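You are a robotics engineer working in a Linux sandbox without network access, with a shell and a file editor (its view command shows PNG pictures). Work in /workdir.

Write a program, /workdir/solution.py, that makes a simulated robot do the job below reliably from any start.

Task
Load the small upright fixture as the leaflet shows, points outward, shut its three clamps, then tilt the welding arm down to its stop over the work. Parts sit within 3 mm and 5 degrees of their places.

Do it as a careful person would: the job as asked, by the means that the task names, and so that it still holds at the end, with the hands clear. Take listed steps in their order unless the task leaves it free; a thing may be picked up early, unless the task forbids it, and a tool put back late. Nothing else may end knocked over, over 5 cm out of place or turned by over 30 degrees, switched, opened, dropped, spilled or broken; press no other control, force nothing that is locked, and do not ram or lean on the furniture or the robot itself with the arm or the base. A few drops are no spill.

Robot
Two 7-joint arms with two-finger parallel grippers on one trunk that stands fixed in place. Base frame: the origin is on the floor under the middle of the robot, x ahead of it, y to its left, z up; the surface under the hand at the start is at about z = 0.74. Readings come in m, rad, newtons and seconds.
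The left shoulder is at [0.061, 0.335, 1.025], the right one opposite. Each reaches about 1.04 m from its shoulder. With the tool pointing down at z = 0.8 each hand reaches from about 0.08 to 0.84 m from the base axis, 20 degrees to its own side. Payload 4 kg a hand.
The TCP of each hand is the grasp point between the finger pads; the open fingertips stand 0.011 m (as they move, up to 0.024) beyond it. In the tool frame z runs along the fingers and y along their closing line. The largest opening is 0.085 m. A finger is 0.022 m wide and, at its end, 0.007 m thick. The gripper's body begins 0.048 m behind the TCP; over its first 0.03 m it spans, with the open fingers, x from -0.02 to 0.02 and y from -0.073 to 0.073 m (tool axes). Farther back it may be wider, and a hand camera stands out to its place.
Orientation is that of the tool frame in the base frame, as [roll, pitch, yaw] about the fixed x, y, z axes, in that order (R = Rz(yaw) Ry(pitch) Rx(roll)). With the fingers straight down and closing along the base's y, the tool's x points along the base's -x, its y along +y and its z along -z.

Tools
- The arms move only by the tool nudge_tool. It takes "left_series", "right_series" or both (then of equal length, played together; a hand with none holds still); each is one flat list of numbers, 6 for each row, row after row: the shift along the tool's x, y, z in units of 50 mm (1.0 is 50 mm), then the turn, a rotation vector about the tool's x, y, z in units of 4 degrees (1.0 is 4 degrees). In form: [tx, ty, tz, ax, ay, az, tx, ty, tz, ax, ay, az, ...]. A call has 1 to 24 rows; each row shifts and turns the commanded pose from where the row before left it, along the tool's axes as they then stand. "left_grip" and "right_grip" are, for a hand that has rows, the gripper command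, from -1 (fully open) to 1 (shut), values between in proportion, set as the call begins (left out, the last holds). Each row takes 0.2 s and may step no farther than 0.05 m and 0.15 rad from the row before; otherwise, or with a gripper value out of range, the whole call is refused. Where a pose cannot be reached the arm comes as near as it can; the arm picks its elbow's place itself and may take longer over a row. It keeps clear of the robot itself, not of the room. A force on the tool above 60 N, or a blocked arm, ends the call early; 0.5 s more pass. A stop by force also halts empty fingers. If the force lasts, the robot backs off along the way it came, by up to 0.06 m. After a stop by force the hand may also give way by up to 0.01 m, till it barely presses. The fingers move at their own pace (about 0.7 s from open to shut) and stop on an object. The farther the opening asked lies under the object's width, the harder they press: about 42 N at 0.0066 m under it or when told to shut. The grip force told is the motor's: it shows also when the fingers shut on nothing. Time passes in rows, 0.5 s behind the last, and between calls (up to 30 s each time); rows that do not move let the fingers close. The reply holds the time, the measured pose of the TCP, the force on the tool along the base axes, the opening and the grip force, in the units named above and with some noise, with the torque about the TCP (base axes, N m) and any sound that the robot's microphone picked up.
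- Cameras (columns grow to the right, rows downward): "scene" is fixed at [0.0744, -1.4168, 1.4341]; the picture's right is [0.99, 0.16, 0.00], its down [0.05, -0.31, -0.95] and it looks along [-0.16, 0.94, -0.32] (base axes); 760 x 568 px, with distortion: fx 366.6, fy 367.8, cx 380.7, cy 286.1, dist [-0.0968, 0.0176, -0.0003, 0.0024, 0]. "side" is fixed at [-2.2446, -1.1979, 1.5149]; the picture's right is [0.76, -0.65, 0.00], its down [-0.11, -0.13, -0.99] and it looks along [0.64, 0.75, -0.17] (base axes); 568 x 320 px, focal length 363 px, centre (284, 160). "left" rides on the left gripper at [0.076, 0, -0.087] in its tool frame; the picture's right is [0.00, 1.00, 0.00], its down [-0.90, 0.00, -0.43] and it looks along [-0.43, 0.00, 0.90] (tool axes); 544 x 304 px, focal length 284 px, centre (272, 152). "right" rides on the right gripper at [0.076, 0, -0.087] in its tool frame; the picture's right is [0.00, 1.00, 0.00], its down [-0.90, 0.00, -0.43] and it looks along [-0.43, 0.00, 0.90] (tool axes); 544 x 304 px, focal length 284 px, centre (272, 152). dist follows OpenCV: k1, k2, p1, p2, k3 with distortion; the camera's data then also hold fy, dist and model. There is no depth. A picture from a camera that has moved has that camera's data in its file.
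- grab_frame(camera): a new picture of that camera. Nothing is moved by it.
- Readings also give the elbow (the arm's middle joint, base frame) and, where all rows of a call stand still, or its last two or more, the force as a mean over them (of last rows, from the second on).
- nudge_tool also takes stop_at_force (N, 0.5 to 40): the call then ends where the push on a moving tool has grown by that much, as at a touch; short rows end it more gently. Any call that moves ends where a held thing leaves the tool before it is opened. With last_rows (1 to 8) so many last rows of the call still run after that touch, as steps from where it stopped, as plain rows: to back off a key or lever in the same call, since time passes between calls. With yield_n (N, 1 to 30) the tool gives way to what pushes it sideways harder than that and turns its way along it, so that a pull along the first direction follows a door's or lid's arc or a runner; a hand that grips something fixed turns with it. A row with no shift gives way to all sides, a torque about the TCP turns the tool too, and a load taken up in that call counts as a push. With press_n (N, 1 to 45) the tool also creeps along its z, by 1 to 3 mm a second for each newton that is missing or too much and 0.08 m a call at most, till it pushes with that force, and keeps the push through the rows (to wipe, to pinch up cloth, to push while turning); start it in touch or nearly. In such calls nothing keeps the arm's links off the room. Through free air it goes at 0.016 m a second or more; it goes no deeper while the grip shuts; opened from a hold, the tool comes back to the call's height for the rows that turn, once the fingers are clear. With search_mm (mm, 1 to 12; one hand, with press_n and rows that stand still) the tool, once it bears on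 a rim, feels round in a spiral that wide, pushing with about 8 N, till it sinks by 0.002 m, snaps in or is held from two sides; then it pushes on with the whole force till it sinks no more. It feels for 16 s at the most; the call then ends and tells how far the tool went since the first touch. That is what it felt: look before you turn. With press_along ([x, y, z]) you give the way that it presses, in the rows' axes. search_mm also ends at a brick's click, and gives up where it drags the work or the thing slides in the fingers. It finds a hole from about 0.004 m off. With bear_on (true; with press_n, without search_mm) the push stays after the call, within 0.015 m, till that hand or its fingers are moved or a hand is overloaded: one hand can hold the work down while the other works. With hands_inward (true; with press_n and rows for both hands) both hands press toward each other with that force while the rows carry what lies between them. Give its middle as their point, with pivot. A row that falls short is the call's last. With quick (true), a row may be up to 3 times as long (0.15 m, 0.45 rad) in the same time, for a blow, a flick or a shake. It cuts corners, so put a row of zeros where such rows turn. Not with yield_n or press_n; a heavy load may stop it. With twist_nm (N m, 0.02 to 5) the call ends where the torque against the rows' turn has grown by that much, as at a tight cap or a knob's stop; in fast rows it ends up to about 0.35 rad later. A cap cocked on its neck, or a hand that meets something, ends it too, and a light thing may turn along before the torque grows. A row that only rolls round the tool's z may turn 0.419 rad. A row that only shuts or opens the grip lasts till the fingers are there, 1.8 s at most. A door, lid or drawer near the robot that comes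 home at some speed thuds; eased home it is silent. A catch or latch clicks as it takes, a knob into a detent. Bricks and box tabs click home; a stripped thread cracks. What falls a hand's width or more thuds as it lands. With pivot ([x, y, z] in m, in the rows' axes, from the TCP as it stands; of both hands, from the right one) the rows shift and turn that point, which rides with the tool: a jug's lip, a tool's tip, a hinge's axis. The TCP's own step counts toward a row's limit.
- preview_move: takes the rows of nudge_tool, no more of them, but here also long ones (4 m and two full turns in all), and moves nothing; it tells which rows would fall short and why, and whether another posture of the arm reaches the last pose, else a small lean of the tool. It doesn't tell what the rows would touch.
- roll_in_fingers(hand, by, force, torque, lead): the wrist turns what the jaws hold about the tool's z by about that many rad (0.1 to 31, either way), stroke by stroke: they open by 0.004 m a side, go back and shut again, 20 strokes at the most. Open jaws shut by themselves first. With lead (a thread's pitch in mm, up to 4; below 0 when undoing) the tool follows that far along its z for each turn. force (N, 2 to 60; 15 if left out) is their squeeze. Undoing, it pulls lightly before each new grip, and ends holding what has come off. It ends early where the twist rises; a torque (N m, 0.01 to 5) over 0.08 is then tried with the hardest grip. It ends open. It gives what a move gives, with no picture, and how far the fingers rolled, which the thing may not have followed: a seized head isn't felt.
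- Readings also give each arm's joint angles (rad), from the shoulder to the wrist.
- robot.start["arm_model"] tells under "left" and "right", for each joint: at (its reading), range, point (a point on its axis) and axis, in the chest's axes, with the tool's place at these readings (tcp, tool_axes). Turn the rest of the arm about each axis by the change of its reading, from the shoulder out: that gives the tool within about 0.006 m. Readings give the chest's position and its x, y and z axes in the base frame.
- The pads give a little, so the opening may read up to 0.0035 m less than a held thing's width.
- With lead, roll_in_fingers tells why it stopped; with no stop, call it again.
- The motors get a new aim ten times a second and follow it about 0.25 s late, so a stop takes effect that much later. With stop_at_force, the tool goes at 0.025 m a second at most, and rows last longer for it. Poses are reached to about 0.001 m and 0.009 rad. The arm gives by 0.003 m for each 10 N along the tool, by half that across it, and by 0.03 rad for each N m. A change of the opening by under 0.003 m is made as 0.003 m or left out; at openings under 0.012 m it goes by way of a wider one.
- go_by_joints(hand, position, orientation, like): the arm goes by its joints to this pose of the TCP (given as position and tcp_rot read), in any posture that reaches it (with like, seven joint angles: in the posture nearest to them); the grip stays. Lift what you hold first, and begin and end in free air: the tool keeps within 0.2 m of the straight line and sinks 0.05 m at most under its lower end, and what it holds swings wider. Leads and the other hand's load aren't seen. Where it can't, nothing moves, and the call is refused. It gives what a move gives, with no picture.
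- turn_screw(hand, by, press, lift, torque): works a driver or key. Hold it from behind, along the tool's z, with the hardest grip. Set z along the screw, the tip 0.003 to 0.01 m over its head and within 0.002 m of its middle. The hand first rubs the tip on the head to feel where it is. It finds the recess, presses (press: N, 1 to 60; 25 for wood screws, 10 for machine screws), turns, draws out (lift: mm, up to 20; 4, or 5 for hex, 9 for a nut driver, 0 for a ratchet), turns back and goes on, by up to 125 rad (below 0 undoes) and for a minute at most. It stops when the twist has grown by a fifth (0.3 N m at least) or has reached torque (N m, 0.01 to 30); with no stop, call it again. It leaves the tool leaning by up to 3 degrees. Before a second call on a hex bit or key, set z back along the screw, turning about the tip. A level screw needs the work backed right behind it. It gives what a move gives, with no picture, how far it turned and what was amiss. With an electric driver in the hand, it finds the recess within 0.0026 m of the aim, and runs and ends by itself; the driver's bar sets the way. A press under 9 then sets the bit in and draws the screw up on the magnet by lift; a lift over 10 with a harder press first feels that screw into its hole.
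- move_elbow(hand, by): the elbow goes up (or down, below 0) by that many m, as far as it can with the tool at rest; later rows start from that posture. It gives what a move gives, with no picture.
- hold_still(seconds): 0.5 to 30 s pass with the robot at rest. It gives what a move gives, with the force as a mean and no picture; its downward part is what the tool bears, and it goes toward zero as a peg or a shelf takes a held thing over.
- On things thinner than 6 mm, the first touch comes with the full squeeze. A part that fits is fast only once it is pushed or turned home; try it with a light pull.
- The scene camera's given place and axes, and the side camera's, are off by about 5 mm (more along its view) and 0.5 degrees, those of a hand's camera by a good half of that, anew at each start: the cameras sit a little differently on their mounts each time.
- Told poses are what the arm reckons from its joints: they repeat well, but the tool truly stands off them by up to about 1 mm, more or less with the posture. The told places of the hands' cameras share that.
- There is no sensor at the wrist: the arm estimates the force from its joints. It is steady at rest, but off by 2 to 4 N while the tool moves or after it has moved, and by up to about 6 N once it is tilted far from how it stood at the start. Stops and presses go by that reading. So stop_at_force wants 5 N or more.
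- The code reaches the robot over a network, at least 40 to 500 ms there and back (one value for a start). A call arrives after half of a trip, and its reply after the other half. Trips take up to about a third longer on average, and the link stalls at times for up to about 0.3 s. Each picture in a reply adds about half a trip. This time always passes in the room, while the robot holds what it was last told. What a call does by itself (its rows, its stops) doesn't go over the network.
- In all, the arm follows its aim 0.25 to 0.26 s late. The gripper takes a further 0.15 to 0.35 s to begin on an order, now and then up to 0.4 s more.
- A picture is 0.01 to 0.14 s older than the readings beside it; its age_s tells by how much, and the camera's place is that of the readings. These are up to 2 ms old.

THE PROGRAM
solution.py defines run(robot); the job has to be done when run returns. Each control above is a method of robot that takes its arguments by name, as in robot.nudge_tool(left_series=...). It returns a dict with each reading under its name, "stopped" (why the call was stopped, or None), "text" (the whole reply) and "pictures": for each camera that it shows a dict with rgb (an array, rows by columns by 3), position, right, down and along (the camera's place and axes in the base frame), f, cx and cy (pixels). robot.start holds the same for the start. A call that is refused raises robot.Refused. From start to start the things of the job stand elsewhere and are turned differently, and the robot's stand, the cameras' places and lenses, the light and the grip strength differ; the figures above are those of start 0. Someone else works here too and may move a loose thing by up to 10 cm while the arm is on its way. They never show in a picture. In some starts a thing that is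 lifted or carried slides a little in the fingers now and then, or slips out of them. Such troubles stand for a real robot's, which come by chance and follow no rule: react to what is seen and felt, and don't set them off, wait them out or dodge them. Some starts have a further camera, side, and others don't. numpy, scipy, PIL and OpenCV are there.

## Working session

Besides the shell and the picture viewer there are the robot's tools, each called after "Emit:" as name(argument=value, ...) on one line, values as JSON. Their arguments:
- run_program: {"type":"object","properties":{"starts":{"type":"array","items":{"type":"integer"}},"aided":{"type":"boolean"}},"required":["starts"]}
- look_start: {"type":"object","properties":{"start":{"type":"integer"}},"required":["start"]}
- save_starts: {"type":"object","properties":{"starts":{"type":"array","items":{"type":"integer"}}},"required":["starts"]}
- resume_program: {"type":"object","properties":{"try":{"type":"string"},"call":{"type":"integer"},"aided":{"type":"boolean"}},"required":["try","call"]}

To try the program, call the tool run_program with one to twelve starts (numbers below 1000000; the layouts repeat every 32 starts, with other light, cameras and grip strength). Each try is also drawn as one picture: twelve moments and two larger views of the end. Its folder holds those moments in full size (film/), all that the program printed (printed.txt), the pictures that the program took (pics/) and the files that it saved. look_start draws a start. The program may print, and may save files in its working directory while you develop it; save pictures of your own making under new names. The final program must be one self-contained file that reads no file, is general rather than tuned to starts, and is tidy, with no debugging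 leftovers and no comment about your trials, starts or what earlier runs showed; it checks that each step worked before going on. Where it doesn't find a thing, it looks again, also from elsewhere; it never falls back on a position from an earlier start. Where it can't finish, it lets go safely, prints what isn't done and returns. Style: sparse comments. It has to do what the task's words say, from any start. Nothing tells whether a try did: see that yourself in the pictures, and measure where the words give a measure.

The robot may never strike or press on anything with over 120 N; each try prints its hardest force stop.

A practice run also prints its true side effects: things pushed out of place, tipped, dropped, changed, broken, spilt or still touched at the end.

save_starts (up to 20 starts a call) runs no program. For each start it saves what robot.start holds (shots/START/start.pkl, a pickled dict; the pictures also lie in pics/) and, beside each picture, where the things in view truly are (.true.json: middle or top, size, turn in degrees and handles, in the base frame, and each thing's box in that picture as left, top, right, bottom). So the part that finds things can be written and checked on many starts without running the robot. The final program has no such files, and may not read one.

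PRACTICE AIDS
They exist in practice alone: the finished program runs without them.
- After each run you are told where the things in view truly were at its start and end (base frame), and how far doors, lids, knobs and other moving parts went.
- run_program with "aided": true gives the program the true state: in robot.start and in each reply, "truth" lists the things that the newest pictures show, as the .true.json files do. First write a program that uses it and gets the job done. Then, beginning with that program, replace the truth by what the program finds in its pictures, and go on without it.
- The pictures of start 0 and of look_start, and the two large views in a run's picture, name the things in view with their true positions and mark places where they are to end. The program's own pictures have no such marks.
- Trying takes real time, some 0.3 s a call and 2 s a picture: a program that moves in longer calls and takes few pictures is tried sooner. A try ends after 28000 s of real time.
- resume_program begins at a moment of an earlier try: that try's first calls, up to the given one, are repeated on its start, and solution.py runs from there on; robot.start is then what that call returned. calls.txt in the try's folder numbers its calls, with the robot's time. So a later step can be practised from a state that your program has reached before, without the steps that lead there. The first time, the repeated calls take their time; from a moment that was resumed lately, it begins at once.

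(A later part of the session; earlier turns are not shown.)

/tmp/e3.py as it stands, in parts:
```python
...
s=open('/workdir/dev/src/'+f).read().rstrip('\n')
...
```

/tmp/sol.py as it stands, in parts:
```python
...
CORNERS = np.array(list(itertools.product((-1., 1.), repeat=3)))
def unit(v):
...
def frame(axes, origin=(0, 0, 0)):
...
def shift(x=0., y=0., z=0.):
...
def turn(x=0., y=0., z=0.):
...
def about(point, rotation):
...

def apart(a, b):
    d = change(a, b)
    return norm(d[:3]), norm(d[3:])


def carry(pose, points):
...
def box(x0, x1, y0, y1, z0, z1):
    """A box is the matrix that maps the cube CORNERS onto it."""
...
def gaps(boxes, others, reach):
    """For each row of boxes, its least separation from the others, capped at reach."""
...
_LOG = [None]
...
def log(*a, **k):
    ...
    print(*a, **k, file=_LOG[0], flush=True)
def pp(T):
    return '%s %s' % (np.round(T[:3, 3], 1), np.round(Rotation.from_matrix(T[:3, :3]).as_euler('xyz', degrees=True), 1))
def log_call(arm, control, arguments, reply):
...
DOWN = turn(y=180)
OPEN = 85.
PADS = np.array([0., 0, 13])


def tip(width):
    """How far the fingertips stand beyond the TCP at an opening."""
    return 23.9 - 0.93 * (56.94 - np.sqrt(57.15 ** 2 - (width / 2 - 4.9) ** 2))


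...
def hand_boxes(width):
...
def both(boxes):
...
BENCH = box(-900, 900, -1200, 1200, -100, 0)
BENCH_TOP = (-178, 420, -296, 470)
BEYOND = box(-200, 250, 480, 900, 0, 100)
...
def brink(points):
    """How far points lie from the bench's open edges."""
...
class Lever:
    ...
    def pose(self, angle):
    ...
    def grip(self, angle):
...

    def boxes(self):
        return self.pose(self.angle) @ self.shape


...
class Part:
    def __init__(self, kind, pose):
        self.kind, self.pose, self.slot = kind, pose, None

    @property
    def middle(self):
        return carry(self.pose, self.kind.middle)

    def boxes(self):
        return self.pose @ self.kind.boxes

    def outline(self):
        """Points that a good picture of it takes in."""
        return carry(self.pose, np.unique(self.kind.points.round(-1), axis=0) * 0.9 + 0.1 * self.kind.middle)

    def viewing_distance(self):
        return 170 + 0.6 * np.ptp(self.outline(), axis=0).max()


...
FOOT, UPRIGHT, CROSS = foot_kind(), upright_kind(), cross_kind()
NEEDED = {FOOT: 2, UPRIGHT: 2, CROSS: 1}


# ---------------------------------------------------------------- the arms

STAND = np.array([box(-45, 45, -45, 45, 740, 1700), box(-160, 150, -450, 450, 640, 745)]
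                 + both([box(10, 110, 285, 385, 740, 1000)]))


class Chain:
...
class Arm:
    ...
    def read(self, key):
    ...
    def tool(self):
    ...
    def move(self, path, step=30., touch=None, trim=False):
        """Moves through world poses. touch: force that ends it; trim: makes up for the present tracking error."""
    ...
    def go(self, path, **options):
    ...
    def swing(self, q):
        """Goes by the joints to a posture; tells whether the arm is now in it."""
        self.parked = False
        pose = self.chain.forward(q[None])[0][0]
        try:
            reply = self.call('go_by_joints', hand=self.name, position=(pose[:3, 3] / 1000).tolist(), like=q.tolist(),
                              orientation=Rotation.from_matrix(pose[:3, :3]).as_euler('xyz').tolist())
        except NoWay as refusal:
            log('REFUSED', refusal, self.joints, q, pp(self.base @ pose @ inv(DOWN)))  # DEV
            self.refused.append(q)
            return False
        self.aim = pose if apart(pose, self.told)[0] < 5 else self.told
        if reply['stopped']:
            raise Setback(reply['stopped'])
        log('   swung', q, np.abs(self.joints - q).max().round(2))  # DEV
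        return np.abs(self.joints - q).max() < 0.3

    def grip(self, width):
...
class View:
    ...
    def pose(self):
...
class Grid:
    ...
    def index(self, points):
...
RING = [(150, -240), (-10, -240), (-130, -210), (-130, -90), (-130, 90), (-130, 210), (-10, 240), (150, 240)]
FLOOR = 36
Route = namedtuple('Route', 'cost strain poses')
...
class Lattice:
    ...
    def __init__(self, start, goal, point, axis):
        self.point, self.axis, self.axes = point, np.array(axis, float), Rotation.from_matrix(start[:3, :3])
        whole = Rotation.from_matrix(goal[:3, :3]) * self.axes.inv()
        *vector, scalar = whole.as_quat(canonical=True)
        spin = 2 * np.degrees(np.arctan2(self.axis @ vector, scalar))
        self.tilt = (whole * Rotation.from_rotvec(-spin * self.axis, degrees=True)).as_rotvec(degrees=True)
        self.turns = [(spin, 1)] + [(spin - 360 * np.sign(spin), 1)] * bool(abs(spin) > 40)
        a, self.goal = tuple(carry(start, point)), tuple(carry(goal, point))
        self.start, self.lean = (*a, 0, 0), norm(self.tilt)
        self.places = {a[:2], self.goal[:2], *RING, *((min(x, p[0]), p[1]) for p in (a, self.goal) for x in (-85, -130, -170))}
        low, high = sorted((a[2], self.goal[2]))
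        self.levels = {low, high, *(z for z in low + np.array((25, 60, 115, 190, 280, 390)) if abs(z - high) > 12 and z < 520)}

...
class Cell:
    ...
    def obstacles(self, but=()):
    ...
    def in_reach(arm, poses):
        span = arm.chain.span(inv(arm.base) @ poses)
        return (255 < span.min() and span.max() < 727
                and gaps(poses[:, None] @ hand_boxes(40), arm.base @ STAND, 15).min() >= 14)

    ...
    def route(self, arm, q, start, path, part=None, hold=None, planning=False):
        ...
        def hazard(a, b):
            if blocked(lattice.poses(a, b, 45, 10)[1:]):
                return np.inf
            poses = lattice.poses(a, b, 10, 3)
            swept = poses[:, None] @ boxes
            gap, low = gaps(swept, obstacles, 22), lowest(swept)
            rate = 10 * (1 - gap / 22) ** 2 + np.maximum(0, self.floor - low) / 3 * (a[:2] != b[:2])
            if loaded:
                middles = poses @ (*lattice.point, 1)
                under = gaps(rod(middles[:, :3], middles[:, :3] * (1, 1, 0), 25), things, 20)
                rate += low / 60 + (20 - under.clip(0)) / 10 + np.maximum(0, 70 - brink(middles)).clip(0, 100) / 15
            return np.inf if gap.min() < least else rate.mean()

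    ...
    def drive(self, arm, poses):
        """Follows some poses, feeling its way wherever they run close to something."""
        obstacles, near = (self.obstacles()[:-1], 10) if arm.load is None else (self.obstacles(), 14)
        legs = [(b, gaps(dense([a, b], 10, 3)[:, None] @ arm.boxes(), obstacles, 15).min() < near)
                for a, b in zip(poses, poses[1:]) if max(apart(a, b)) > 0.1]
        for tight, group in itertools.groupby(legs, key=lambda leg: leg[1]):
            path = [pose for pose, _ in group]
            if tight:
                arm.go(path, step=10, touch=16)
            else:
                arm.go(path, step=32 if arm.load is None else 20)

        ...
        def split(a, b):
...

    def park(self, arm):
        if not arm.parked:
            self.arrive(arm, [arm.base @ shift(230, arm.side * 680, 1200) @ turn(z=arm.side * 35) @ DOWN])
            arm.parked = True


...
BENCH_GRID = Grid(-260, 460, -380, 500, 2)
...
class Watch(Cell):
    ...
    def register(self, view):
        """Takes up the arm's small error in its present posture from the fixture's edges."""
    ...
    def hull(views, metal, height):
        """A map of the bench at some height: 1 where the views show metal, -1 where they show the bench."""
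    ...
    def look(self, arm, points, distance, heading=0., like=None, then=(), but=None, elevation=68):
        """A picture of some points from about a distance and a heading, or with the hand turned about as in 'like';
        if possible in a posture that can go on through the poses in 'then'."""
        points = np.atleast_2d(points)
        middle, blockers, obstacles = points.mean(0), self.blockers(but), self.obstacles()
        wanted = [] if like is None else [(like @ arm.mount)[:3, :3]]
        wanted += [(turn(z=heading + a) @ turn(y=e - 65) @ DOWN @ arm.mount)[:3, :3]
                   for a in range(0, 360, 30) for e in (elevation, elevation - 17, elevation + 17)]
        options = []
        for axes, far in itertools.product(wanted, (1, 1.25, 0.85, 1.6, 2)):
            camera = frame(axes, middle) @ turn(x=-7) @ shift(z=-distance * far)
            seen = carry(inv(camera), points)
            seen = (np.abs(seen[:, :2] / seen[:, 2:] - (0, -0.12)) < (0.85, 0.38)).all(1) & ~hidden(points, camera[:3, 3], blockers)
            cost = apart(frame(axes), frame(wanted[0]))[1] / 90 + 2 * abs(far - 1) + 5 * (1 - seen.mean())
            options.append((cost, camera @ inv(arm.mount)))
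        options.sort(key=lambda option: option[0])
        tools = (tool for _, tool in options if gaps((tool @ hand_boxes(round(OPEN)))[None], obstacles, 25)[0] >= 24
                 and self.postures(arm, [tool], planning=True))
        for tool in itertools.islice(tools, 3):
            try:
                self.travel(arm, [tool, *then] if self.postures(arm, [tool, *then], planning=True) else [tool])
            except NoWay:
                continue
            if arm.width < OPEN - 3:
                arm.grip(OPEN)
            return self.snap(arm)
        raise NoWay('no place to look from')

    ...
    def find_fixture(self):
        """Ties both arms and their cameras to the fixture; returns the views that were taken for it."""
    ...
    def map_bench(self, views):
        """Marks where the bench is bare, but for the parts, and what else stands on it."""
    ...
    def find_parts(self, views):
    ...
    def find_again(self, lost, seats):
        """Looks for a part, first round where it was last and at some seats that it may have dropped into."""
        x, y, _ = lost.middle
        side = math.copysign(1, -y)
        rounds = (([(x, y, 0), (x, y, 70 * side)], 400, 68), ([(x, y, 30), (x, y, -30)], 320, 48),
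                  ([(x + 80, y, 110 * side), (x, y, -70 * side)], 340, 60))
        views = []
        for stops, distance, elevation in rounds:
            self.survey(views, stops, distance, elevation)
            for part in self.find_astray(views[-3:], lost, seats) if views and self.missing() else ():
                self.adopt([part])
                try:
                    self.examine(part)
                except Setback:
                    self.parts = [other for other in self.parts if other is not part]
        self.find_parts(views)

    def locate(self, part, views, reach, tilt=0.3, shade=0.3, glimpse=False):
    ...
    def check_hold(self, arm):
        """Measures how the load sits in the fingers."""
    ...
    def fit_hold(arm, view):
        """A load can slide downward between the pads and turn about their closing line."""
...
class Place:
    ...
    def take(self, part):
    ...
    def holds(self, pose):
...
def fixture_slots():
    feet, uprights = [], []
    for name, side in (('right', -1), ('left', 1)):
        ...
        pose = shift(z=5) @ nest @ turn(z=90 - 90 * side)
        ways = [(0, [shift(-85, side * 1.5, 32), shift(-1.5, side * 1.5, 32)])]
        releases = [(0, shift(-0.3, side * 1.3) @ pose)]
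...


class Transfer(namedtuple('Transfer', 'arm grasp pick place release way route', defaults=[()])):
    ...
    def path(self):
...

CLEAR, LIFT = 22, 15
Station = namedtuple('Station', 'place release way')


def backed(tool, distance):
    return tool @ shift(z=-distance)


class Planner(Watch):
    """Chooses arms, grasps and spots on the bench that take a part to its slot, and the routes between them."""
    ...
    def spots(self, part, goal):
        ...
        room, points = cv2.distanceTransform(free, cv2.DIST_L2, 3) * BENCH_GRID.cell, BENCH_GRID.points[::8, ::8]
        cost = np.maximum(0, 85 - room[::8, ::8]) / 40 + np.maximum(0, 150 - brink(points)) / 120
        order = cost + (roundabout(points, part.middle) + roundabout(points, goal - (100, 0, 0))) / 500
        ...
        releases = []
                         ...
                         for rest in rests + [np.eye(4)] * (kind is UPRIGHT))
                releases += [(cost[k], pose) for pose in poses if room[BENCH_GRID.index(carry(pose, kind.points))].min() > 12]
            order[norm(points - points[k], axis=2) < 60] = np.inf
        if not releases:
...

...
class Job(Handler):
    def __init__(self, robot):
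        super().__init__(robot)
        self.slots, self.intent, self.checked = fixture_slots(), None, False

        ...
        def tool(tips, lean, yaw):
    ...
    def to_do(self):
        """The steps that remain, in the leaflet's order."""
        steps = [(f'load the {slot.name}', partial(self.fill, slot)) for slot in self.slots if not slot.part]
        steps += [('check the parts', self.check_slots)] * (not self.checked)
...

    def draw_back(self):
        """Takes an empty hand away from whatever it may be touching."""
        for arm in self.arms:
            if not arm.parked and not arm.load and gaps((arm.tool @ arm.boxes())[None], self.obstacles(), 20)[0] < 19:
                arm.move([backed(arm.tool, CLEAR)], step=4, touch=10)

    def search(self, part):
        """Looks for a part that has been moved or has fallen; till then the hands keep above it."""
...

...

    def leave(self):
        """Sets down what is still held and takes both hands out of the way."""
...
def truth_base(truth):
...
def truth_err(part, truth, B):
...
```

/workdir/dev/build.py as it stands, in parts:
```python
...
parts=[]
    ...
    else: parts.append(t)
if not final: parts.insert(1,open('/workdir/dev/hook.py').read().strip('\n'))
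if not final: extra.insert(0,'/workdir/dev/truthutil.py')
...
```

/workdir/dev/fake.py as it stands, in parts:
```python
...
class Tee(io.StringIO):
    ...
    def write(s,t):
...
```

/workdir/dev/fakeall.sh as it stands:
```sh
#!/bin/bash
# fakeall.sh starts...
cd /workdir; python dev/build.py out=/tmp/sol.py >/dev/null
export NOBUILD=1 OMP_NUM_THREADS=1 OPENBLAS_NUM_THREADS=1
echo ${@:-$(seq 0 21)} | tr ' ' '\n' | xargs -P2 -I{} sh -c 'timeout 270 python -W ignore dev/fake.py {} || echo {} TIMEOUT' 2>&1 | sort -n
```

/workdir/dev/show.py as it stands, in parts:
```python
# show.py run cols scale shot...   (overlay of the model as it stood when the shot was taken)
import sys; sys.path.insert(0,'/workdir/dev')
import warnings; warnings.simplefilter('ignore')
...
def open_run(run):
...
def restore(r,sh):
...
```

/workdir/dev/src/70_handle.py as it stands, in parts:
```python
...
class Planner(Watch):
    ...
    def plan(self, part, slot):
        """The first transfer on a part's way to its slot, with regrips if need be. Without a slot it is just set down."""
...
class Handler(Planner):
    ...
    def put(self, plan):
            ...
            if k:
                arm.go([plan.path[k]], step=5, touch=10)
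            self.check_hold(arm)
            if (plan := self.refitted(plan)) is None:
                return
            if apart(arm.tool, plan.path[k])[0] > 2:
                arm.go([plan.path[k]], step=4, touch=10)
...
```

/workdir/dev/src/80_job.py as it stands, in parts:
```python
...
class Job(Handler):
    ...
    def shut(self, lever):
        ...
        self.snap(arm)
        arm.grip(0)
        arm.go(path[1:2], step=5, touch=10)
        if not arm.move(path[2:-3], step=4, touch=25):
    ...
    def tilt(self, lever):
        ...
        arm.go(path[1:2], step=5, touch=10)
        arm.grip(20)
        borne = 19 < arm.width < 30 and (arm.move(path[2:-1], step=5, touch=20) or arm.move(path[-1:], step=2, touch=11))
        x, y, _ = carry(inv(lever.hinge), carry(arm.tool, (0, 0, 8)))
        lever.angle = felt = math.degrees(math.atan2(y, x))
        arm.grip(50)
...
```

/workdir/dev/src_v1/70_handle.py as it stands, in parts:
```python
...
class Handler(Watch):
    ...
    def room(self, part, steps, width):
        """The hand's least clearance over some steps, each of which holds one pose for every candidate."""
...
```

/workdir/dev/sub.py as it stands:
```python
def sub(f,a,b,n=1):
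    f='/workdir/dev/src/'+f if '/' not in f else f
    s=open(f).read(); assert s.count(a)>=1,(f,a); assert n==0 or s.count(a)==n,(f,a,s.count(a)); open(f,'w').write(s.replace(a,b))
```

```bash
cd /workdir; export OMP_NUM_THREADS=1 OPENBLAS_NUM_THREADS=1; python - <<'EOF'
import sys; sys.path.insert(0,'/workdir/dev')
from sub import sub
sub('80_job.py',"        arm.grip(20)\n","        arm.grip(0)\n")
sub('80_job.py',"        x, y, _ = carry(inv(lever.hinge), carry(arm.tool, (0, 0, 8)))\n","        borne = borne and arm.width > 21\n        x, y, _ = carry(inv(lever.hinge), carry(arm.tool, (0, 0, 8)))\n")
EOF
cat > /tmp/edge.py <<'EOF'
import sys; sys.path.insert(0,'/workdir/dev')
from show import *
sol._LOG[0]=open('/dev/null','w')
for st in (0,1,2,3,4,5,8,9,10,11):
    r,shots=open_run(f'runs/014_start{st}'); vs=[]
    for sh in shots[:4]:
        sh=dict(sh); ok=[s for s in shots if s['hand']==sh['hand'] and s['wood'] is not None]
        if not ok: continue
        for k in ('base','lens','wood'): sh[k]=ok[0][k]
        j,arm,v=restore(r,sh); vs.append(v)
    M=[((v.arm.wood-0.25-v.warm)/0.1).clip(-1,1)*v.usable for v in vs]
    H=j.hull(vs,M,0); X=BENCH_GRID.points[:,0,0]; Y=BENCH_GRID.points[0,:,1]
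    ex=[X[np.argmax(H[:,np.searchsorted(Y,y)-10:np.searchsorted(Y,y)+10].mean(1)<-0.3)] for y in(-200,0,200,300)]
    ey=[Y[np.argmax(H[np.searchsorted(X,x)-10:np.searchsorted(X,x)+10].mean(0)<-0.3)] for x in(-120,0,100)]
    print(st,ex,ey)
EOF
timeout 400 python -W ignore /tmp/edge.py
```

```text
0 [-162.0, -162.0, -162.0, -162.0] [-306.0, -306.0, -306.0]
1 [-160.0, -162.0, -162.0, -160.0] [-304.0, -306.0, -304.0]
2 [-162.0, -160.0, -162.0, -162.0] [-306.0, -308.0, -308.0]
3 [-164.0, -162.0, -162.0, -160.0] [-306.0, -308.0, -308.0]
4 [-164.0, -162.0, -162.0, -162.0] [-306.0, -306.0, -308.0]
5 [-162.0, -162.0, -162.0, -162.0] [-306.0, -306.0, -306.0]
8 [-160.0, -160.0, -162.0, -162.0] [-306.0, -308.0, -308.0]
9 [-162.0, -162.0, -162.0, -162.0] [-306.0, -308.0, -306.0]
10 [-162.0, -162.0, -162.0, -162.0] [-306.0, -306.0, -306.0]
11 [-162.0, -162.0, -162.0, -158.0] [-306.0, -306.0, -306.0]
```

```bash
cd /workdir; export OMP_NUM_THREADS=1 OPENBLAS_NUM_THREADS=1; cat > /tmp/t.py <<'EOF'
import sys; sys.path.insert(0,'/workdir/dev')
from show import *
def T(p,e): return frame(Rotation.from_euler('xyz',e,degrees=True).as_matrix(),p)@DOWN
for name,t,w,sy in (('1',T((229.2,-314.7,955.6),(0,-4.1,0)),33,-1),('4',T((172.5,301.7,1031.9),(0,-4.1,-69.9)),85,1)):
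    H=t@hand_boxes(w); P=np.concatenate([carry(b,CORNERS) for b in H]); d=norm(P[:,:2]-(61,sy*335),axis=1); k=np.argsort(d)[:3]
    print(name,'radial',d[k].round(),P[k].round().tolist(), 'old gap',gaps(H[None],STAND,99))
    for r,top in((75,1130),(85,1150)):
        S=np.array([shift(61,sy*335)@turn(z=a)@box(-r,r,-r*.42,r*.42,740,top) for a in (0,45,90,135)]); print('  ',r,top,gaps(H[None],S,99))
r,shots=open_run('runs/014_start1'); print(shots[-1]['last']['right_elbow'],shots[-1]['last']['right_joint angles'])
EOF
python -W ignore /tmp/t.py
```

```text
1 radial [65. 74. 78.] [[126.0, -330.0, 1049.0], [126.0, -300.0, 1049.0], [139.0, -330.0, 1029.0]] old gap [39.92]
   75 1130 [-10.59]
   85 1150 [-20.28]
4 radial [49. 49. 49.] [[101.0, 363.0, 1160.0], [107.0, 319.0, 1225.0], [100.0, 365.0, 1186.0]] old gap [20.17]
   75 1130 [-22.01]
   85 1150 [-32.01]
[0.091, -0.403, 1.4381] [-1.1, 0.188, 0.016, 1.152, -0.003, 1.803, -2.641]
```

```bash
cd /workdir; cat > /tmp/e4.py <<'EOF'
import sys; sys.path.insert(0,'/workdir/dev')
from sub import sub
sub('20_model.py',"BENCH_TOP = (-178, 420, -296, 470)","BENCH_TOP = (-159, 420, -303, 470)")
sub('10_geom.py','''def apart(a, b):''','''def roll_pitch_yaw(pose):
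    yaw = math.atan2(pose[1, 0], pose[0, 0])
    rest = turn(z=-math.degrees(yaw)) @ pose
    return [math.atan2(-rest[1, 2], rest[1, 1]), math.atan2(-rest[2, 0], rest[0, 0]), yaw]


def apart(a, b):''')
f='30_arm.py'
sub(f,"orientation=Rotation.from_matrix(pose[:3, :3]).as_euler('xyz').tolist())","orientation=roll_pitch_yaw(pose))")
sub(f,'''                 + both([box(10, 110, 285, 385, 740, 1000)]))
''','''                 + both([box(10, 110, 285, 385, 740, 1000)]))
TRUNK = np.array([*STAND, *both([shift(61, 335) @ turn(z=a) @ box(-62, 62, -26, 26, 960, 1130) for a in (0, 45, 90, 135)])])
''')
sub(f,'''    def boxes(self):
        hand =''','''    @property
    def dangling(self):
        return self.load is not None and dangles(self.load.kind, self.hold)

    def boxes(self):
        hand =''')
sub('25_parts.py','''NEEDED = {FOOT: 2, UPRIGHT: 2, CROSS: 1}
''','''NEEDED = {FOOT: 2, UPRIGHT: 2, CROSS: 1}


def dangles(kind, hold):
    """Whether it is an upright held by its top. That topples if it drops clear of the fingers."""
    return kind is UPRIGHT and hold[2, 2] < -0.8
''')
f='50_plan.py'
sub(f,"hand_boxes(40), arm.base @ STAND, 15)","hand_boxes(40), arm.base @ TRUNK, 15)")
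sub(f,"FLOOR = 36","FLOOR = 34")
sub(f,"(25, 60, 115, 190, 280, 390)","(20, 60, 115, 190, 280, 390)")
sub(f,'''np.maximum(0, 70 - brink(middles)).clip(0, 100) / 15
''','''(60 - brink(middles)).clip(0, 100) / 15
                rate += dangles(part.kind, hold) * (6 * (low > 41) + 2 * (under < 8))
''')
sub(f,"step=32 if arm.load is None else 20)","step=32 if arm.load is None else 12 if arm.dangling else 20)")
f='70_handle.py'
sub(f,"ways = [(0, [shift(-85, side * 1.5, 32), shift(-1.5, side * 1.5, 32)])]","ways = [(0, [shift(-64, side * 1.5, 30), shift(-1.5, side * 1.5, 30)])]")
sub(f,'''                releases += [(cost[k], pose) for pose in poses if room[BENCH_GRID.index(carry(pose, kind.points))].min() > 12]
''','''                topple = np.maximum(0, 110 - brink(points[k])) / 40
                releases += [(cost[k] + topple * (kind is UPRIGHT and pose[2, 2] > 0.9), pose) for pose in poses
                             if room[BENCH_GRID.index(carry(pose, kind.points))].min() > 12]
''')
sub(f,"np.maximum(0, 150 - brink(points)) / 120","np.maximum(0, 135 - brink(points)) / 120")
f='65_look.py'
sub(f,'''            except NoWay:
                continue
''','''            except Setback:
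                self.draw_back()
                continue
''')
f='80_job.py'
db='''    def draw_back(self):
        """Takes an empty hand away from whatever it may be touching."""
        for arm in self.arms:
            if not arm.parked and not arm.load and gaps((arm.tool @ arm.boxes())[None], self.obstacles(), 20)[0] < 19:
                arm.move([backed(arm.tool, CLEAR)], step=4, touch=10)

'''
sub(f,db,'')
sub('50_plan.py','''    def park(self, arm):''',db+'''    def park(self, arm):''')
sub('70_handle.py','''CLEAR, LIFT = 22, 15
''','''LIFT = 15
''')
sub('70_handle.py','''def backed(tool, distance):
    return tool @ shift(z=-distance)


''','')
sub('20_model.py','''def tip(width):''','''def backed(tool, distance):
    return tool @ shift(z=-distance)


def tip(width):''')
sub('20_model.py',"OPEN = 85.\n","OPEN, CLEAR = 85., 22.\n")
s=open('/workdir/dev/src/'+f).read()
a=s.index('    def search(self, part):'); b=s.index('    def leave(self):')
s=s[:a]+'''    def forget(self, part):
        """Lets go of a part that has been moved or has fallen; till it is found the hands keep above it."""
        for arm in self.arms:
            if not arm.parked and arm.width < part.kind.width + 8:
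                arm.grip(part.kind.width + 14)
        self.draw_back()
        self.parts.remove(part)
        if part.slot:
            part.slot.part = None
        self.lost, self.floor = part, FLOOR + np.ptp(part.kind.points[:, 2])

    def search(self):
        seats = [slot for slot in self.slots if slot.kind is self.lost.kind and not slot.part]
        self.find_again(self.lost, [self.lost.pose, *(slot.pose for slot in seats)])
        self.lost, self.floor, found = None, FLOOR, self.parts[-1]
        for slot in seats:
            if found.kind is not FOOT and slot.holds(found.pose):
                slot.take(found)

    def work(self):
        views = self.find_fixture()
        self.find_parts(views)
        self.map_bench(views)
        tries = Counter()
        while self.to_do():
            name, step = self.to_do()[0]
            tries[name] += 1
            if tries[name] > (40 if name.startswith(('load', 'find')) else 4):
                return
            try:
                step()
            except Lost as lost:
                print(f'{name}: {lost}')
                log('SETBACK', lost)  # DEV
                self.forget(lost.part)
            except Setback as setback:
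                print(f'{name}: {setback}')
                log('SETBACK', setback)  # DEV
                tries[name] += 3 * name.startswith(('load', 'find'))
                self.draw_back()

'''+s[b:]
open('/workdir/dev/src/'+f,'w').write(s)
sub(f,"self.slots, self.intent, self.checked = fixture_slots(), None, False","self.slots, self.intent, self.lost, self.checked = fixture_slots(), None, None, False")
sub(f,'''        steps = [(f'load the {slot.name}', partial''','''        steps = [(f'find the {self.lost.kind.name}', self.search)] if self.lost else []
        steps += [(f'load the {slot.name}', partial''')
sub('/workdir/dev/hook.py',"def pp(T):\n    return '%s %s' % (np.round(T[:3, 3], 1), np.round(Rotation.from_matrix(T[:3, :3]).as_euler('xyz', degrees=True), 1))","def pp(T):\n    return '%s %s' % (np.round(T[:3, 3], 1), np.round(np.degrees(roll_pitch_yaw(T)), 1))")
EOF
python /tmp/e4.py; export OMP_NUM_THREADS=1 OPENBLAS_NUM_THREADS=1; python dev/build.py out=/tmp/sol.py; for s in 4 9; do (NOBUILD=1 timeout 280 python -W ignore dev/fake.py $s -v -v > /tmp/f$s.txt 2>&1 &); done; sleep 100; for s in 4 9; do tail -1 /tmp/f$s.txt; grep -A9 -E "PUT (right|left) upright \w+ (right|left)" /tmp/f$s.txt | grep -E "nudge" | sed -E 's/ +/ /g; s/\[ /[/g; s/.*nudge//; s/w=.*//' | head -12; done
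```

```text
/tmp/sol.py 2235 lines
4 parts 5 t=621 calls=258 swings=45 pics=58 cpu=48 l_ l> l> l_ l> l_ l> l> 
 {'left_series': 24} -> [-25.9 227.6 195.8] [0. 0. 3.6] 
 {'left_series': 9} -> [-91. 228. 196.6] [0. 0. -0.] 
 {'left_series': 24, 'stop_at_force': 16} -> [-125.8 -8.9 196.6] [-0. 0. -0.] 
 {'left_series': 7, 'stop_at_force': 16} -> [-136. -78. 196.6] [-0. 0. -0.] 
 {'left_series': 10} -> [-70.3 -78. 226.4] [-0. 0. -0.] 
 {'left_series': 13, 'stop_at_force': 10} -> [-7.8 -78. 226.4] [0. 0. -0.] 
 {'left_series': 1, 'stop_at_force': 10} -> [-6.3 -76.5 226.4] [-0. 0. -0.] 
 {'left_series': 2, 'stop_at_force': 7} -> [-6.3 -76.5 222.4] [0. 0. 0.] 
 {'left_series': 3, 'stop_at_force': 7} -> [-6.3 -76.5 217.4] [0. 0. -0.] 
 {'left_series': 24} -> [-118.2 118.7 196.6] [-0. 0. -14.4] 
 {'left_series': 15} -> [-70.3 78. 226.4] [-0. 0. -0.] 
 {'left_series': 13, 'stop_at_force': 10} -> [-7.8 78. 226.4] [0. 0. -0.] 
9 parts 5 t=599 calls=250 swings=28 pics=57 cpu=56 l> l> l_ l_ r> l_ l> l> 
 {'right_series': 24} -> [-87. 73.2 188.6] [0. -0. -60.] 
 {'right_series': 24} -> [-136. 45.5 196.6] [-0. -0. 0.] 
 {'right_series': 22} -> [-70.3 -78. 226.4] [-0. -0. 0.] 
 {'right_series': 13, 'stop_at_force': 10} -> [-7.8 -78. 226.4] [0. -0. 0.] 
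 {'right_series': 1, 'stop_at_force': 10} -> [-6.3 -76.5 226.4] [0. -0. 0.] 
 {'right_series': 2, 'stop_at_force': 7} -> [-6.3 -76.5 222.4] [-0. 0. 0.] 
 {'right_series': 3, 'stop_at_force': 7} -> [-6.3 -76.5 217.4] [0. -0. -0.] 
 {'right_series': 5, 'stop_at_force': 7} -> [-6.3 -76.5 208.4] [0. -0. -0.] 
 {'right_series': 3, 'stop_at_force': 7} -> [-6.3 -76.5 202.4] [0. 0. -0.] 
 {'left_series': 14} -> [-72.8 167.4 196.6] [-0. 0. 15.] 
 {'left_series': 11, 'stop_at_force': 16} -> [-136. 78. 196.6] [0. 0. -0.] 
 {'left_series': 10} -> [-70.3 78. 226.4] [0. 0. -0.] 
```

```bash
cd /workdir; cat > /tmp/e5.py <<'EOF'
import sys; sys.path.insert(0,'/workdir/dev')
from sub import sub
f='70_handle.py'
sub(f,"ways = [(0, [shift(-64, side * 1.5, 30), shift(-1.5, side * 1.5, 30)])]","ways = [(0, [shift(x, side * 1.5, z) for x, z in ((-70, 1), (-58, 30), (-1.5, 30))])]")
sub(f,'''                arm.go([plan.path[k]], step=5, touch=10)
            self.check_hold(arm)
''','''                arm.go([plan.path[k]], step=5, touch=10)
            if 0 < k < len(plan.way) - 1 and arm.dangling:
                continue
            self.check_hold(arm)
''')
EOF
python /tmp/e5.py; export OMP_NUM_THREADS=1 OPENBLAS_NUM_THREADS=1; timeout 575 dev/fakeall.sh 0 1 2 3 4 5 6 7 8 9 10 11 12 13 14 15 16 17 | cut -c1-110
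```

```text
(no output)
```

```bash
cd /workdir; sq(){ sed -E 's/ +/ /g; s/\[ /[/g; s/ \]/]/g'; }; for s in 0 2 3 5 8 10 11; do echo "== $s: $(grep -E '^(PICK|SETBACK|slot again)' runs/014_start$s/log.txt | awk '{if($1=="PICK") printf "%s%s ", substr($0 ~ /cross/ ? "c" : $3,1,1), ($0 ~ /None/ ? "_" : ">"); else if ($1=="SETBACK") printf "! "; else printf "? "}') | lowered: $(grep lowered runs/014_start$s/log.txt | awk '{printf "%s ", $3}')"; done; grep -h "^hold" runs/014_start*/log.txt | grep ERR | sq | sed -E 's/.*ERR \[//; s/\]//' | awk '{e=sqrt($1*$1+$2*$2+$3*$3); n++; if(e>2)a++; if(e>3)b++; if(e>5)c++} END{print n,a,b,c}'; grep -B8 "no way to the next" runs/014_start0/log.txt | sq | cut -c1-140 | tail -7
```

```text
== 0: f_ f> f_ f> ! f> u_ u_ u> u_ u> c> c>  | lowered: -0.55 -0.86 -1.43 -1.55 -0.91 -1.93 1.95 -1.76 15.04 0.28 5.31 0.3 
== 2: f_ f> f_ f> u_ u> u_ u> c_ c> ?  | lowered: 0.14 1.73 -1.04 -0.76 0.53 1.63 -0.53 2.01 -0.53 1.3 
== 3: f> f> u_ u> u_ u> c>  | lowered: -0.7 -0.38 1.14 2.89 -0.47 17.88 18.07 18.23 2.23 0.46 
== 5: f> ! f> ! f> f_ f> u_ u> ! u> u_ u> c> c>  | lowered: -0.59 -0.0 -0.84 0.75 1.4 0.73 2.07 1.79 -0.72 
== 8: f_ f> f> u_ u> ! u_ ! u> u_ u_ u> c_ c>  | lowered: -0.3 -1.82 -1.17 0.49 2.09 -1.31 0.06 2.14 1.57 1.01 
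== 10: f> f_ f> u_ u> u_ u> c_ c>  | lowered: -1.67 -0.29 -1.28 1.73 2.15 -0.28 1.89 0.15 1.15 
== 11: f_ f> f> u_ u> u_ u> c>  | lowered: -0.66 -1.47 -0.63 -0.36 2.3 -0.86 2.45 1.38 
205 53 10 4
 #137 grab left
 shot 18 inspect foot
register [0.92 0.77 -0.02 -0.09 0.06 -0.05] 215 0.84
locate foot [-0.52 1.23 -0.02 0.04 -0.02 -0.03] 1.0 67 [34, 34, 34, 34, 34, 34, 34, 34, 34, 34, 34] [-99.9 -205.3 -0.] [0. -0. 120.] ERR [0.
 #138 t=332 cpu=50 nudge {'left_series': 5, 'left_grip': 0.23764705882352943} -> [-97. -218. 98.] [0.1 -4.2 119.7] w=32.9 F=[0.2 0.1 1.5] 
 route [] []
SETBACK no way to the next pose
```

```bash
cd /workdir; export OMP_NUM_THREADS=1 OPENBLAS_NUM_THREADS=1; pkill -f fake.py; (dev/fakeall.sh > /tmp/fall.txt 2>&1 &); sq(){ sed -E 's/ +/ /g; s/\[ /[/g; s/ \]/]/g'; }; echo start3; grep -E "^(hold|lowered|PUT|slot|PICK)|   shot" runs/014_start3/log.txt | sq | awk '/PUT left upright/{n++} n>=2' | paste -sd' ' | sed 's/ shot/\nshot/g' | cut -c1-150 | head -9; echo start0;  grep -E "^(hold|lowered|PUT|slot|PICK|locate)|   shot" runs/014_start0/log.txt | sq | awk '/PICK cross/{n++} n>=1' | paste -sd' ' | sed 's/ shot/\nshot/g' | sed -E 's/\[[0-9, -]{25,}\]//' | cut -c1-190 | head -16
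```

```text
start3
PUT left upright left left upright 0 [38.6 272.7 161.6] [0. 0. 30.] [-0.3 76.5 34.8] [0. 0. 0.] 
shot 33 hold upright hold [0.15 -0.05 -0.19] [-0.11 -0.09 -0.01] ERR [0.4 -0.4 -0.1 -0.7 0.] 
shot 34 hold upright hold [0.05 -0. -0.07] [-0.05 -0.12 0.01] ERR [0.1 -1. -0.2 -0.7 0.] lowered to 17.88 
shot 35 hold upright hold [0.12 0.03 -0.13] [-0. 0.31 -0.01] ERR [0.6 -0.5 0.3 -0.7 0.] lowered to 18.07 
shot 36 hold upright hold [0.02 0.05 -0.2] [0.03 0.28 -0.02] ERR [-0.6 -0.8 -0.1 0.2 0.] lowered to 18.23 
shot 37 hold upright hold [0.42 -0. -0.3] [-0. 0.32 -0.03] ERR [-1. -0.1 -0. 0.1 1.] lowered to 2.23 
shot 38 settle upright slot left upright [0.95 1.19 0.04] 4.402716808547216 PICK cross tube left cross tube 0 [-107.3 68.2 33.1] [-0. 8. 82.] [-10.6 0
shot 39 inspect cross tube 
shot 40 confirm cross tube 
start0
PICK cross tube left cross tube 0 [-99.7 -226. 33.2] [0. 8. 90.] [-10.6 0. 81.4] [0. 22. 180.] 
shot 51 inspect cross tube locate cross tube [0.26 -0.34 -0.03 -0. -0.01 0.21] 0.95 42  [-99.9 -189. 10.] [-0. -0. -179.8] ERR [0.1 -0. -0. 0.2 0.] 
shot 52 confirm cross tube locate cross tube [-0.72 0.31 -0.03 -0.03 -0.05 0.85] 0.9 35  [-99.2 -189.3 9.9] [-0. -0.1 -178.9] ERR [0.8 -0.3 -0.1 1.1 0.] 
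shot 53 hold cross tube hold [1.85 -0.05 -2.66] [-2.53 0. 0.02] ERR [1. -2.1 4.7 -0.2 0.] PUT cross tube left None 0 [-97.5 -226. 48.7] [0.1 7.6 90.8] [-100. -188. 10.] [0. 0. -150.] 
shot 54 hold cross tube hold [1.25 0. -2.36] [-0.39 0. 0.] ERR [0.2 -2.7 7.4 -0.2 3.] lowered to 5.31 PICK cross tube left cross tube 0 [-113.9 -164.8 33.2] [0. 8. 120.] [-10.6 0. 81.4] [0. 
shot 55 inspect cross tube locate cross tube [-0.46 -2.14 -0.05 -0. 0.03 -0.11] 0.89 60  [-100.9 -186.4 9.9] [-0. 0. -150.1] ERR [0.1 -0.4 -0.1 -0.1 0.] 
shot 56 confirm cross tube locate cross tube [-0.51 0.32 -0.03 0.01 -0.01 -0.15] 0.99 26  [-100.3 -186.4 9.9] [0. 0. -150.3] ERR [0.7 -0.4 -0.1 -0.3 0.] 
shot 57 hold cross tube hold [0.05 -0.14 0.6] [-0.29 0. 0.15] ERR [0.8 -0.2 -0.7 -0.5 0.] PUT cross tube left cross tube 0 [-113.9 -164.8 33.2] [0. 8. 120.] [-10.6 0. 81.4] [0. 22. 180.] 
shot 58 hold cross tube hold [-0.18 0.07 0.29] [-0.35 0. 0.01] ERR [1.5 -0.3 -1.9 -0.1 22.] 
shot 59 hold cross tube hold [-0.06 -0.02 0.06] [-0.29 0.02 -0.02] ERR [1.1 -1. -1.4 0.1 22.] lowered to 0.3 
shot 60 settle cross tube locate cross tube [0.6 0.37 -0.03 -0.44 -0.02 2.5] 0.88 53  [-9.3 -0.5 79.] [-0.4 -0. 2.5] ERR [0.7 -0.5 -1. -0.5 0.] slot cross tube [-7.74 -0.54 -0.03] 2.53607398
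shot 61 check 
shot 62 check locate cross tube [-0.79 0.93 0.5 0.2 0.02 0.18] 0.86 95  [-10.2 0.4 79.5] [-0.2 0. 2.7] ERR [-0.2 0.4 -0.5 -0.3 0.] slot cross tube [-8.57 0.35 0.47] 2.6896885998682984 locate
shot 63 before left clamp 
shot 64 after left clamp 
shot 65 before right clamp 
```

```bash
cd /workdir; export OMP_NUM_THREADS=1 OPENBLAS_NUM_THREADS=1 NOBUILD=1; grep -h "^hold" -B3 runs/014_start*/log.txt | sed -E 's/ +/ /g; s/\[ /[/g; s/ \]/]/g' | awk '/ shot/{s=$2" "$4} /^hold/{l=$0; sub(/.*ERR \[/,"",l); sub(/\]/,"",l); split(l,e," "); if (sqrt(e[1]^2+e[2]^2+e[3]^2)>2.8) print s, $0}' | cut -c1-110; grep -A2 "shot 53" runs/014_start0/log.txt | tail -1; timeout 100 python dev/show.py runs/014_start0 2 1.5 53p 54 2>&1 | tail -3
```

```text
24 foot hold [0.49 -0.03 -0.84] [-0.02 -0.21 0.01] ERR [1.3 -1.3 -2.3 0.3 0.]
33 upright hold [-0.25 -0.2 0.43] [-0.24 -0.29 0.01] ERR [-0. -3.9 -3.2 0. 1.]
43 upright hold [-0.08 -0.45 0.1] [-0.26 -0.3 0.04] ERR [2.9 -0.5 -2.6 0.2 1.]
48 upright hold [-2.53 -0.01 2.25] [0.04 -0.95 -0.07] ERR [3.7 -0.2 -3.5 -0.1 0.]
53 cross hold [1.85 -0.05 -2.66] [-2.53 0. 0.02] ERR [1. -2.1 4.7 -0.2 0.]
54 cross hold [1.25 0. -2.36] [-0.39 0. 0.] ERR [0.2 -2.7 7.4 -0.2 3.]
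7 foot hold [-0.46 0.01 0.52] [-0.04 -0. -0.02] ERR [1. -0.8 -2.6 0.2 0.]
23 upright hold [-0.04 -0.33 0.23] [-0.26 -0.09 0.04] ERR [2.3 1.7 1.1 0.2 1.]
24 upright hold [-1.07 0.32 1.8] [0.01 -1.9 -0.05] ERR [-1.1 0.3 -3. 0.2 90.]
45 cross hold [-1.64 -0.02 4.18] [-1.39 0. -0.03] ERR [0.8 -0.7 -2.7 0.4 22.]
55 cross hold [1.83 -0.06 -2.68] [2.58 -0. -0.03] ERR [0.3 0.8 3.9 -0.3 0.]
56 cross hold [0.05 -0.03 0.18] [0.53 0. -0.04] ERR [1.2 -0.6 4.6 -0. 3.]
61 cross hold [-0.08 -0.02 1.69] [-3.11 -0. 0.01] ERR [1.5 0.9 -3.9 1. 22.]
11 foot hold [0. -0.07 -0.18] [0.5 0.02 0.05] ERR [-0.4 0.9 -2.7 0. 0.]
46 upright hold [-0.75 -0.04 2.35] [-0.07 -2.07 0.] ERR [0.4 0.2 -2.8 -0.3 90.]
47 upright hold [0.16 -0.14 -0.6] [-0.13 0.65 0.02] ERR [2.6 0.6 -1.2 -0. 2.]
17 foot hold [-0.48 -0.11 1.65] [0.3 0.05 0.03] ERR [0.1 1.2 2.7 0.2 19.]
   fits [(4, 0.6), (2, 0.6), (5, 0.8), (2, 0.7), (5, 0.8), (2, 0.7), (2, 0.6), (1, 0.6), (6, 0.8), (8, 1.0), (3, 0.7)]
```

View /tmp/a.png

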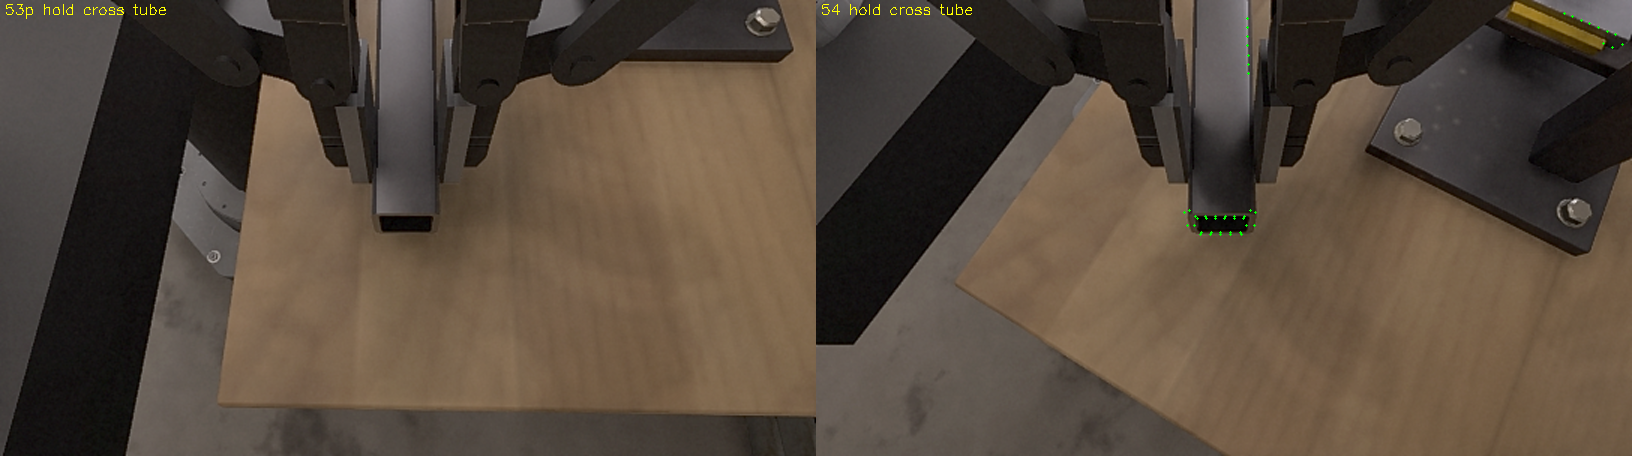

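```bash
cd /workdir; cat dev/thold.py; sleep 240; cat /tmp/fall.txt
```

```text
import sys; sys.path.insert(0,'/workdir/dev')
from show import *
import io
sol._LOG[0]=open('/dev/null','w')
def load_cases(runs):
  for run in runs:
    r,shots=open_run(run); B=truth_base(r.start['truth']); hold=None; n=0
    for k,sh in enumerate(shots):
        if not sh['tag'].startswith('hold'): hold=None; continue
        j,arm,v=restore(r,sh); j.register(v)
        if hold is None: hold=sh['hold']; down=-arm.tool[2,:3]; n=0
        n+=1
        if n>4: continue
        arm.hold=hold; arm.down=down; buf=io.StringIO(); sol._LOG[0]=buf; t=time.time(); h=j.fit_hold(arm,v); t=time.time()-t; sol._LOG[0]=open('/dev/null','w')
        arm.load.pose=arm.tool@h; e=truth_err(arm.load,sh['truth'],B); P=arm.load.pose
        tilt=np.degrees(np.arccos(np.clip(P[2,2],-1,1))) if arm.load.kind is not CROSS else np.degrees(np.arcsin(abs(P[2,1])))
        row=[]
        for d,pv in TESTS:
            arm.hold=inv(shift(*unit(-arm.tool[2,:3]*(1,0,1))*d)@about(PADS,turn(y=pv)))@h; h2=j.fit_hold(arm,v)
            row.append(norm(carry(h2,arm.load.kind.points)-carry(h,arm.load.kind.points),axis=1).max())
        print(run[-7:],k,sh['tag'][5:10],'side' if arm.load.kind is UPRIGHT and abs(h[2,2])<0.7 else '    ','moved',(carry(h@inv(hold),PADS)-PADS).round(1),'err',e[:3].round(1),'tilt %.0f/%.0f'%(tilt,e[4]),buf.getvalue().strip()[5:24],'|',np.round(row,0),flush=True)
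        hold=h; down=-arm.tool[2,:3]
TESTS=[(3,0),(6,2),(11,-3),(18,0),(4,10)]
if __name__=='__main__': load_cases(sys.argv[1:])
```

```bash
cd /workdir; cat > dev/thold2.py <<'EOF'
# scores fit_hold over saved runs: thold2.py runs...
import sys; sys.path.insert(0,'/workdir/dev')
from show import *
sol._LOG[0]=open('/dev/null','w')
E={}; bad=[]; T={}
for run in sys.argv[1:]:
    r,shots=open_run(run); B=truth_base(r.start['truth']); hold=None
    for k,sh in enumerate(shots):
        if not sh['tag'].startswith('hold'): hold=None; continue
        j,arm,v=restore(r,sh); j.register(v)
        if hold is None: hold=sh['hold']; down=-arm.tool[2,:3]
        arm.hold=hold; arm.down=down; h=j.fit_hold(arm,v)
        arm.load.pose=arm.tool@h; e=truth_err(arm.load,sh['truth'],B)
        key=sh['tag'][5:10]+('side' if arm.load.kind is UPRIGHT and abs(h[2,2])<0.8 else '')
        if e is not None:
            E.setdefault(key,[]).append(norm(e[:3]))
            if norm(e[:3])>3: bad.append('%s:%d %s %s'%(run.split('start')[1],k,key,e[:3].round()))
        if k%3==0:
            for d,pv in ((5,2),(11,-3)):
                arm.hold=inv(shift(*unit(-arm.tool[2,:3]*(1,0,1))*d)@about(PADS,turn(y=pv)))@h; h2=j.fit_hold(arm,v)
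                T.setdefault(key,[]).append(norm(carry(h2,arm.load.kind.middle)-carry(h,arm.load.kind.middle)))
        hold=h; down=-arm.tool[2,:3]
for k,e in E.items(): e=np.array(e); t=np.array(T[k]); print(k,len(e),'rms %.2f'%np.sqrt((e**2).mean()),'>2:',(e>2).sum(),'>3:',(e>3).sum(),'| slid',len(t),'>2:',(t>2).sum(),'>4:',(t>4).sum())
print(bad)
EOF
sleep 200; cat /tmp/fall.txt | cut -c1-100
```

```text
(no output)
```

```bash
cd /workdir; for i in $(seq 50); do pgrep -f fake.py >/dev/null || break; sleep 10; done; cut -c1-100 /tmp/fall.txt
```

```text
0 parts 5 t=732 calls=315 swings=54 pics=65 cpu=83 r_ l> l_ l> l_ l_ l> l_ l> l> 
load the left foot: no way to the next pose
load the left foot: no way to the next pose
load the left foot: no way to the next pose
load the right upright: no way to the next pose
load the right upright: no way to the next pose
load the right upright: no way to the next pose
load the right upright: no way to the next pose
load the right upright: no way to the next pose
load the right upright: no way to the next pose
1 parts 5 t=722 calls=293 swings=56 pics=61 cpu=93 r_ l> l_ l> r_ r> l_ l> l> 
2 parts 5 t=660 calls=284 swings=15 pics=65 cpu=87 r_ r> r_ l> r_ r> r_ r> r_ r> 
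3 parts 5 t=516 calls=217 swings=14 pics=52 cpu=46 l> r> l_ l> l_ l> l> 
4 parts 5 t=615 calls=260 swings=44 pics=58 cpu=52 l_ l> l> l_ l> l_ l> l> 
5 parts 5 t=631 calls=267 swings=24 pics=60 cpu=95 l> r_ r> l_ l> l_ l> l_ l> 
6 parts 5 t=601 calls=255 swings=32 pics=56 cpu=46 l> r_ r> l_ l> l_ l> l> 
7 parts 5 t=579 calls=236 swings=35 pics=53 cpu=104 l> l> l_ r> r_ r> r> 
8 parts 5 t=723 calls=321 swings=59 pics=64 cpu=71 r_ r> r> l_ l> l_ l_ l> l_ l> 
9 parts 5 t=606 calls=255 swings=28 pics=57 cpu=47 l> l> l_ l_ r> l_ l> l> 
10 parts 5 t=682 calls=283 swings=36 pics=60 cpu=58 l> r_ r> l_ l> l_ l> l_ l> 
11 parts 5 t=707 calls=297 swings=43 pics=65 cpu=85 l_ l> l> ! l> ! l> ! l_ l> l_ l> l_ l> l> 
12 parts 5 t=680 calls=274 swings=53 pics=56 cpu=90 l> l_ r> l_ l> l_ l> l> 
13 parts 5 t=527 calls=229 swings=10 pics=58 cpu=104 l> l_ l> l_ l> l_ l> l> 
14 parts 5 t=606 calls=255 swings=31 pics=56 cpu=47 l> r_ r> l_ l> l_ l> l> 
15 parts 5 t=596 calls=246 swings=48 pics=52 cpu=141 l> l> l_ l> l_ l> l> 
16 parts 5 t=739 calls=312 swings=46 pics=66 cpu=211 l> r_ r> l_ r> ! r> ! r> ! r> ! r> ! r> ! l_ l>
17 parts 5 t=670 calls=280 swings=56 pics=56 cpu=62 l> r_ r> l_ r> l_ l> l> 
18 parts 5 t=690 calls=287 swings=40 pics=61 cpu=114 r> r_ l> r_ r> r_ r> r_ r> 
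19 parts 5 t=595 calls=248 swings=45 pics=52 cpu=59 l> r> l_ r> l_ l> l> 
20 parts 5 t=619 calls=251 swings=23 pics=56 cpu=60 l> r> l_ r> l_ l> l_ l> 
21 parts 5 t=635 calls=264 swings=33 pics=56 cpu=63 l> r_ r> r_ r> r_ r> r> 
```

```bash
cd /workdir; export OMP_NUM_THREADS=1 OPENBLAS_NUM_THREADS=1 NOBUILD=1; for s in 11 16; do (timeout 130 python -W ignore dev/fake.py $s -v -v > /tmp/f$s.txt 2>&1 &); done; sleep 125; for s in 11 16; do grep -m1 -B9 SETBACK /tmp/f$s.txt | sed -E 's/ +/ /g; s/\[ /[/g; s/w=.*//' | cut -c1-150; done
```

```text
 23.8 trial 1 left [104.2 -230.4 32.2] [-0. 40. -161.] [-10.4 75.2 62. ] [-0. 40. 180.] 15.7 1.3 (0, 1)
 23.8 chain 91 [('left', array([0., 75., 30.]), 17.0)]
 23.8 PICK left foot left left foot 0 [104.2 -230.4 32.2] [-0. 40. -161.] [0. 75.2 29.8] [-0. -0. -90.]
 24.6 route (2.14, 0.34, 5) 0.67
 24.6 #57 t=152 cpu=24 nudge {'left_series': 20} -> [102.7 -227.2 97.6] [-0. 13. 180.] 
 24.6 #58 t=154 cpu=24 nudge {'left_series': 5, 'left_grip': -1.0} -> [102.7 -227.2 97.6] [-0. 13. 180.] 
 24.6 #59 t=155 cpu=24 nudge {'left_series': 5, 'left_grip': 0.23764705882352943} -> [102.7 -227.2 97.6] [-0. 13. 180.] 
 24.6 route [] []
load the left foot: no way to the next pose
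 24.6 SETBACK no way to the next pose
 62.9 swung [0.99 0.65 -0.85 0.46 -2.32 -0.93 -0.32] 0.0
 62.9 #130 t=327 cpu=62 go_by {'hand': 'right'} -> [39.4 315.8 462.3] [-4.7 -36.7 61.2] 
 62.9 swung [0.71 0.82 -0.95 0.47 -2.31 -1.36 -0.07] 0.0
 62.9 #131 t=331 cpu=62 go_by {'hand': 'right'} -> [96.4 105.1 304.3] [0. -4. 60.] 
 62.9 swung [0.43 0.99 -1.04 0.49 -2.3 -1.79 0.17] 0.0
 62.9 #132 t=332 cpu=62 nudge {'right_series': 5, 'right_grip': -1.0} -> [96.4 105.1 304.3] [0. -4. 60.] 
 62.9 #133 t=334 cpu=62 nudge {'right_series': 5, 'right_grip': 0.08235294117647063} -> [96.4 105.1 304.3] [0. -4. 60.] 
 63.8 route None 0.84
load the right upright: no way to the next pose
 64.1 SETBACK no way to the next pose
```

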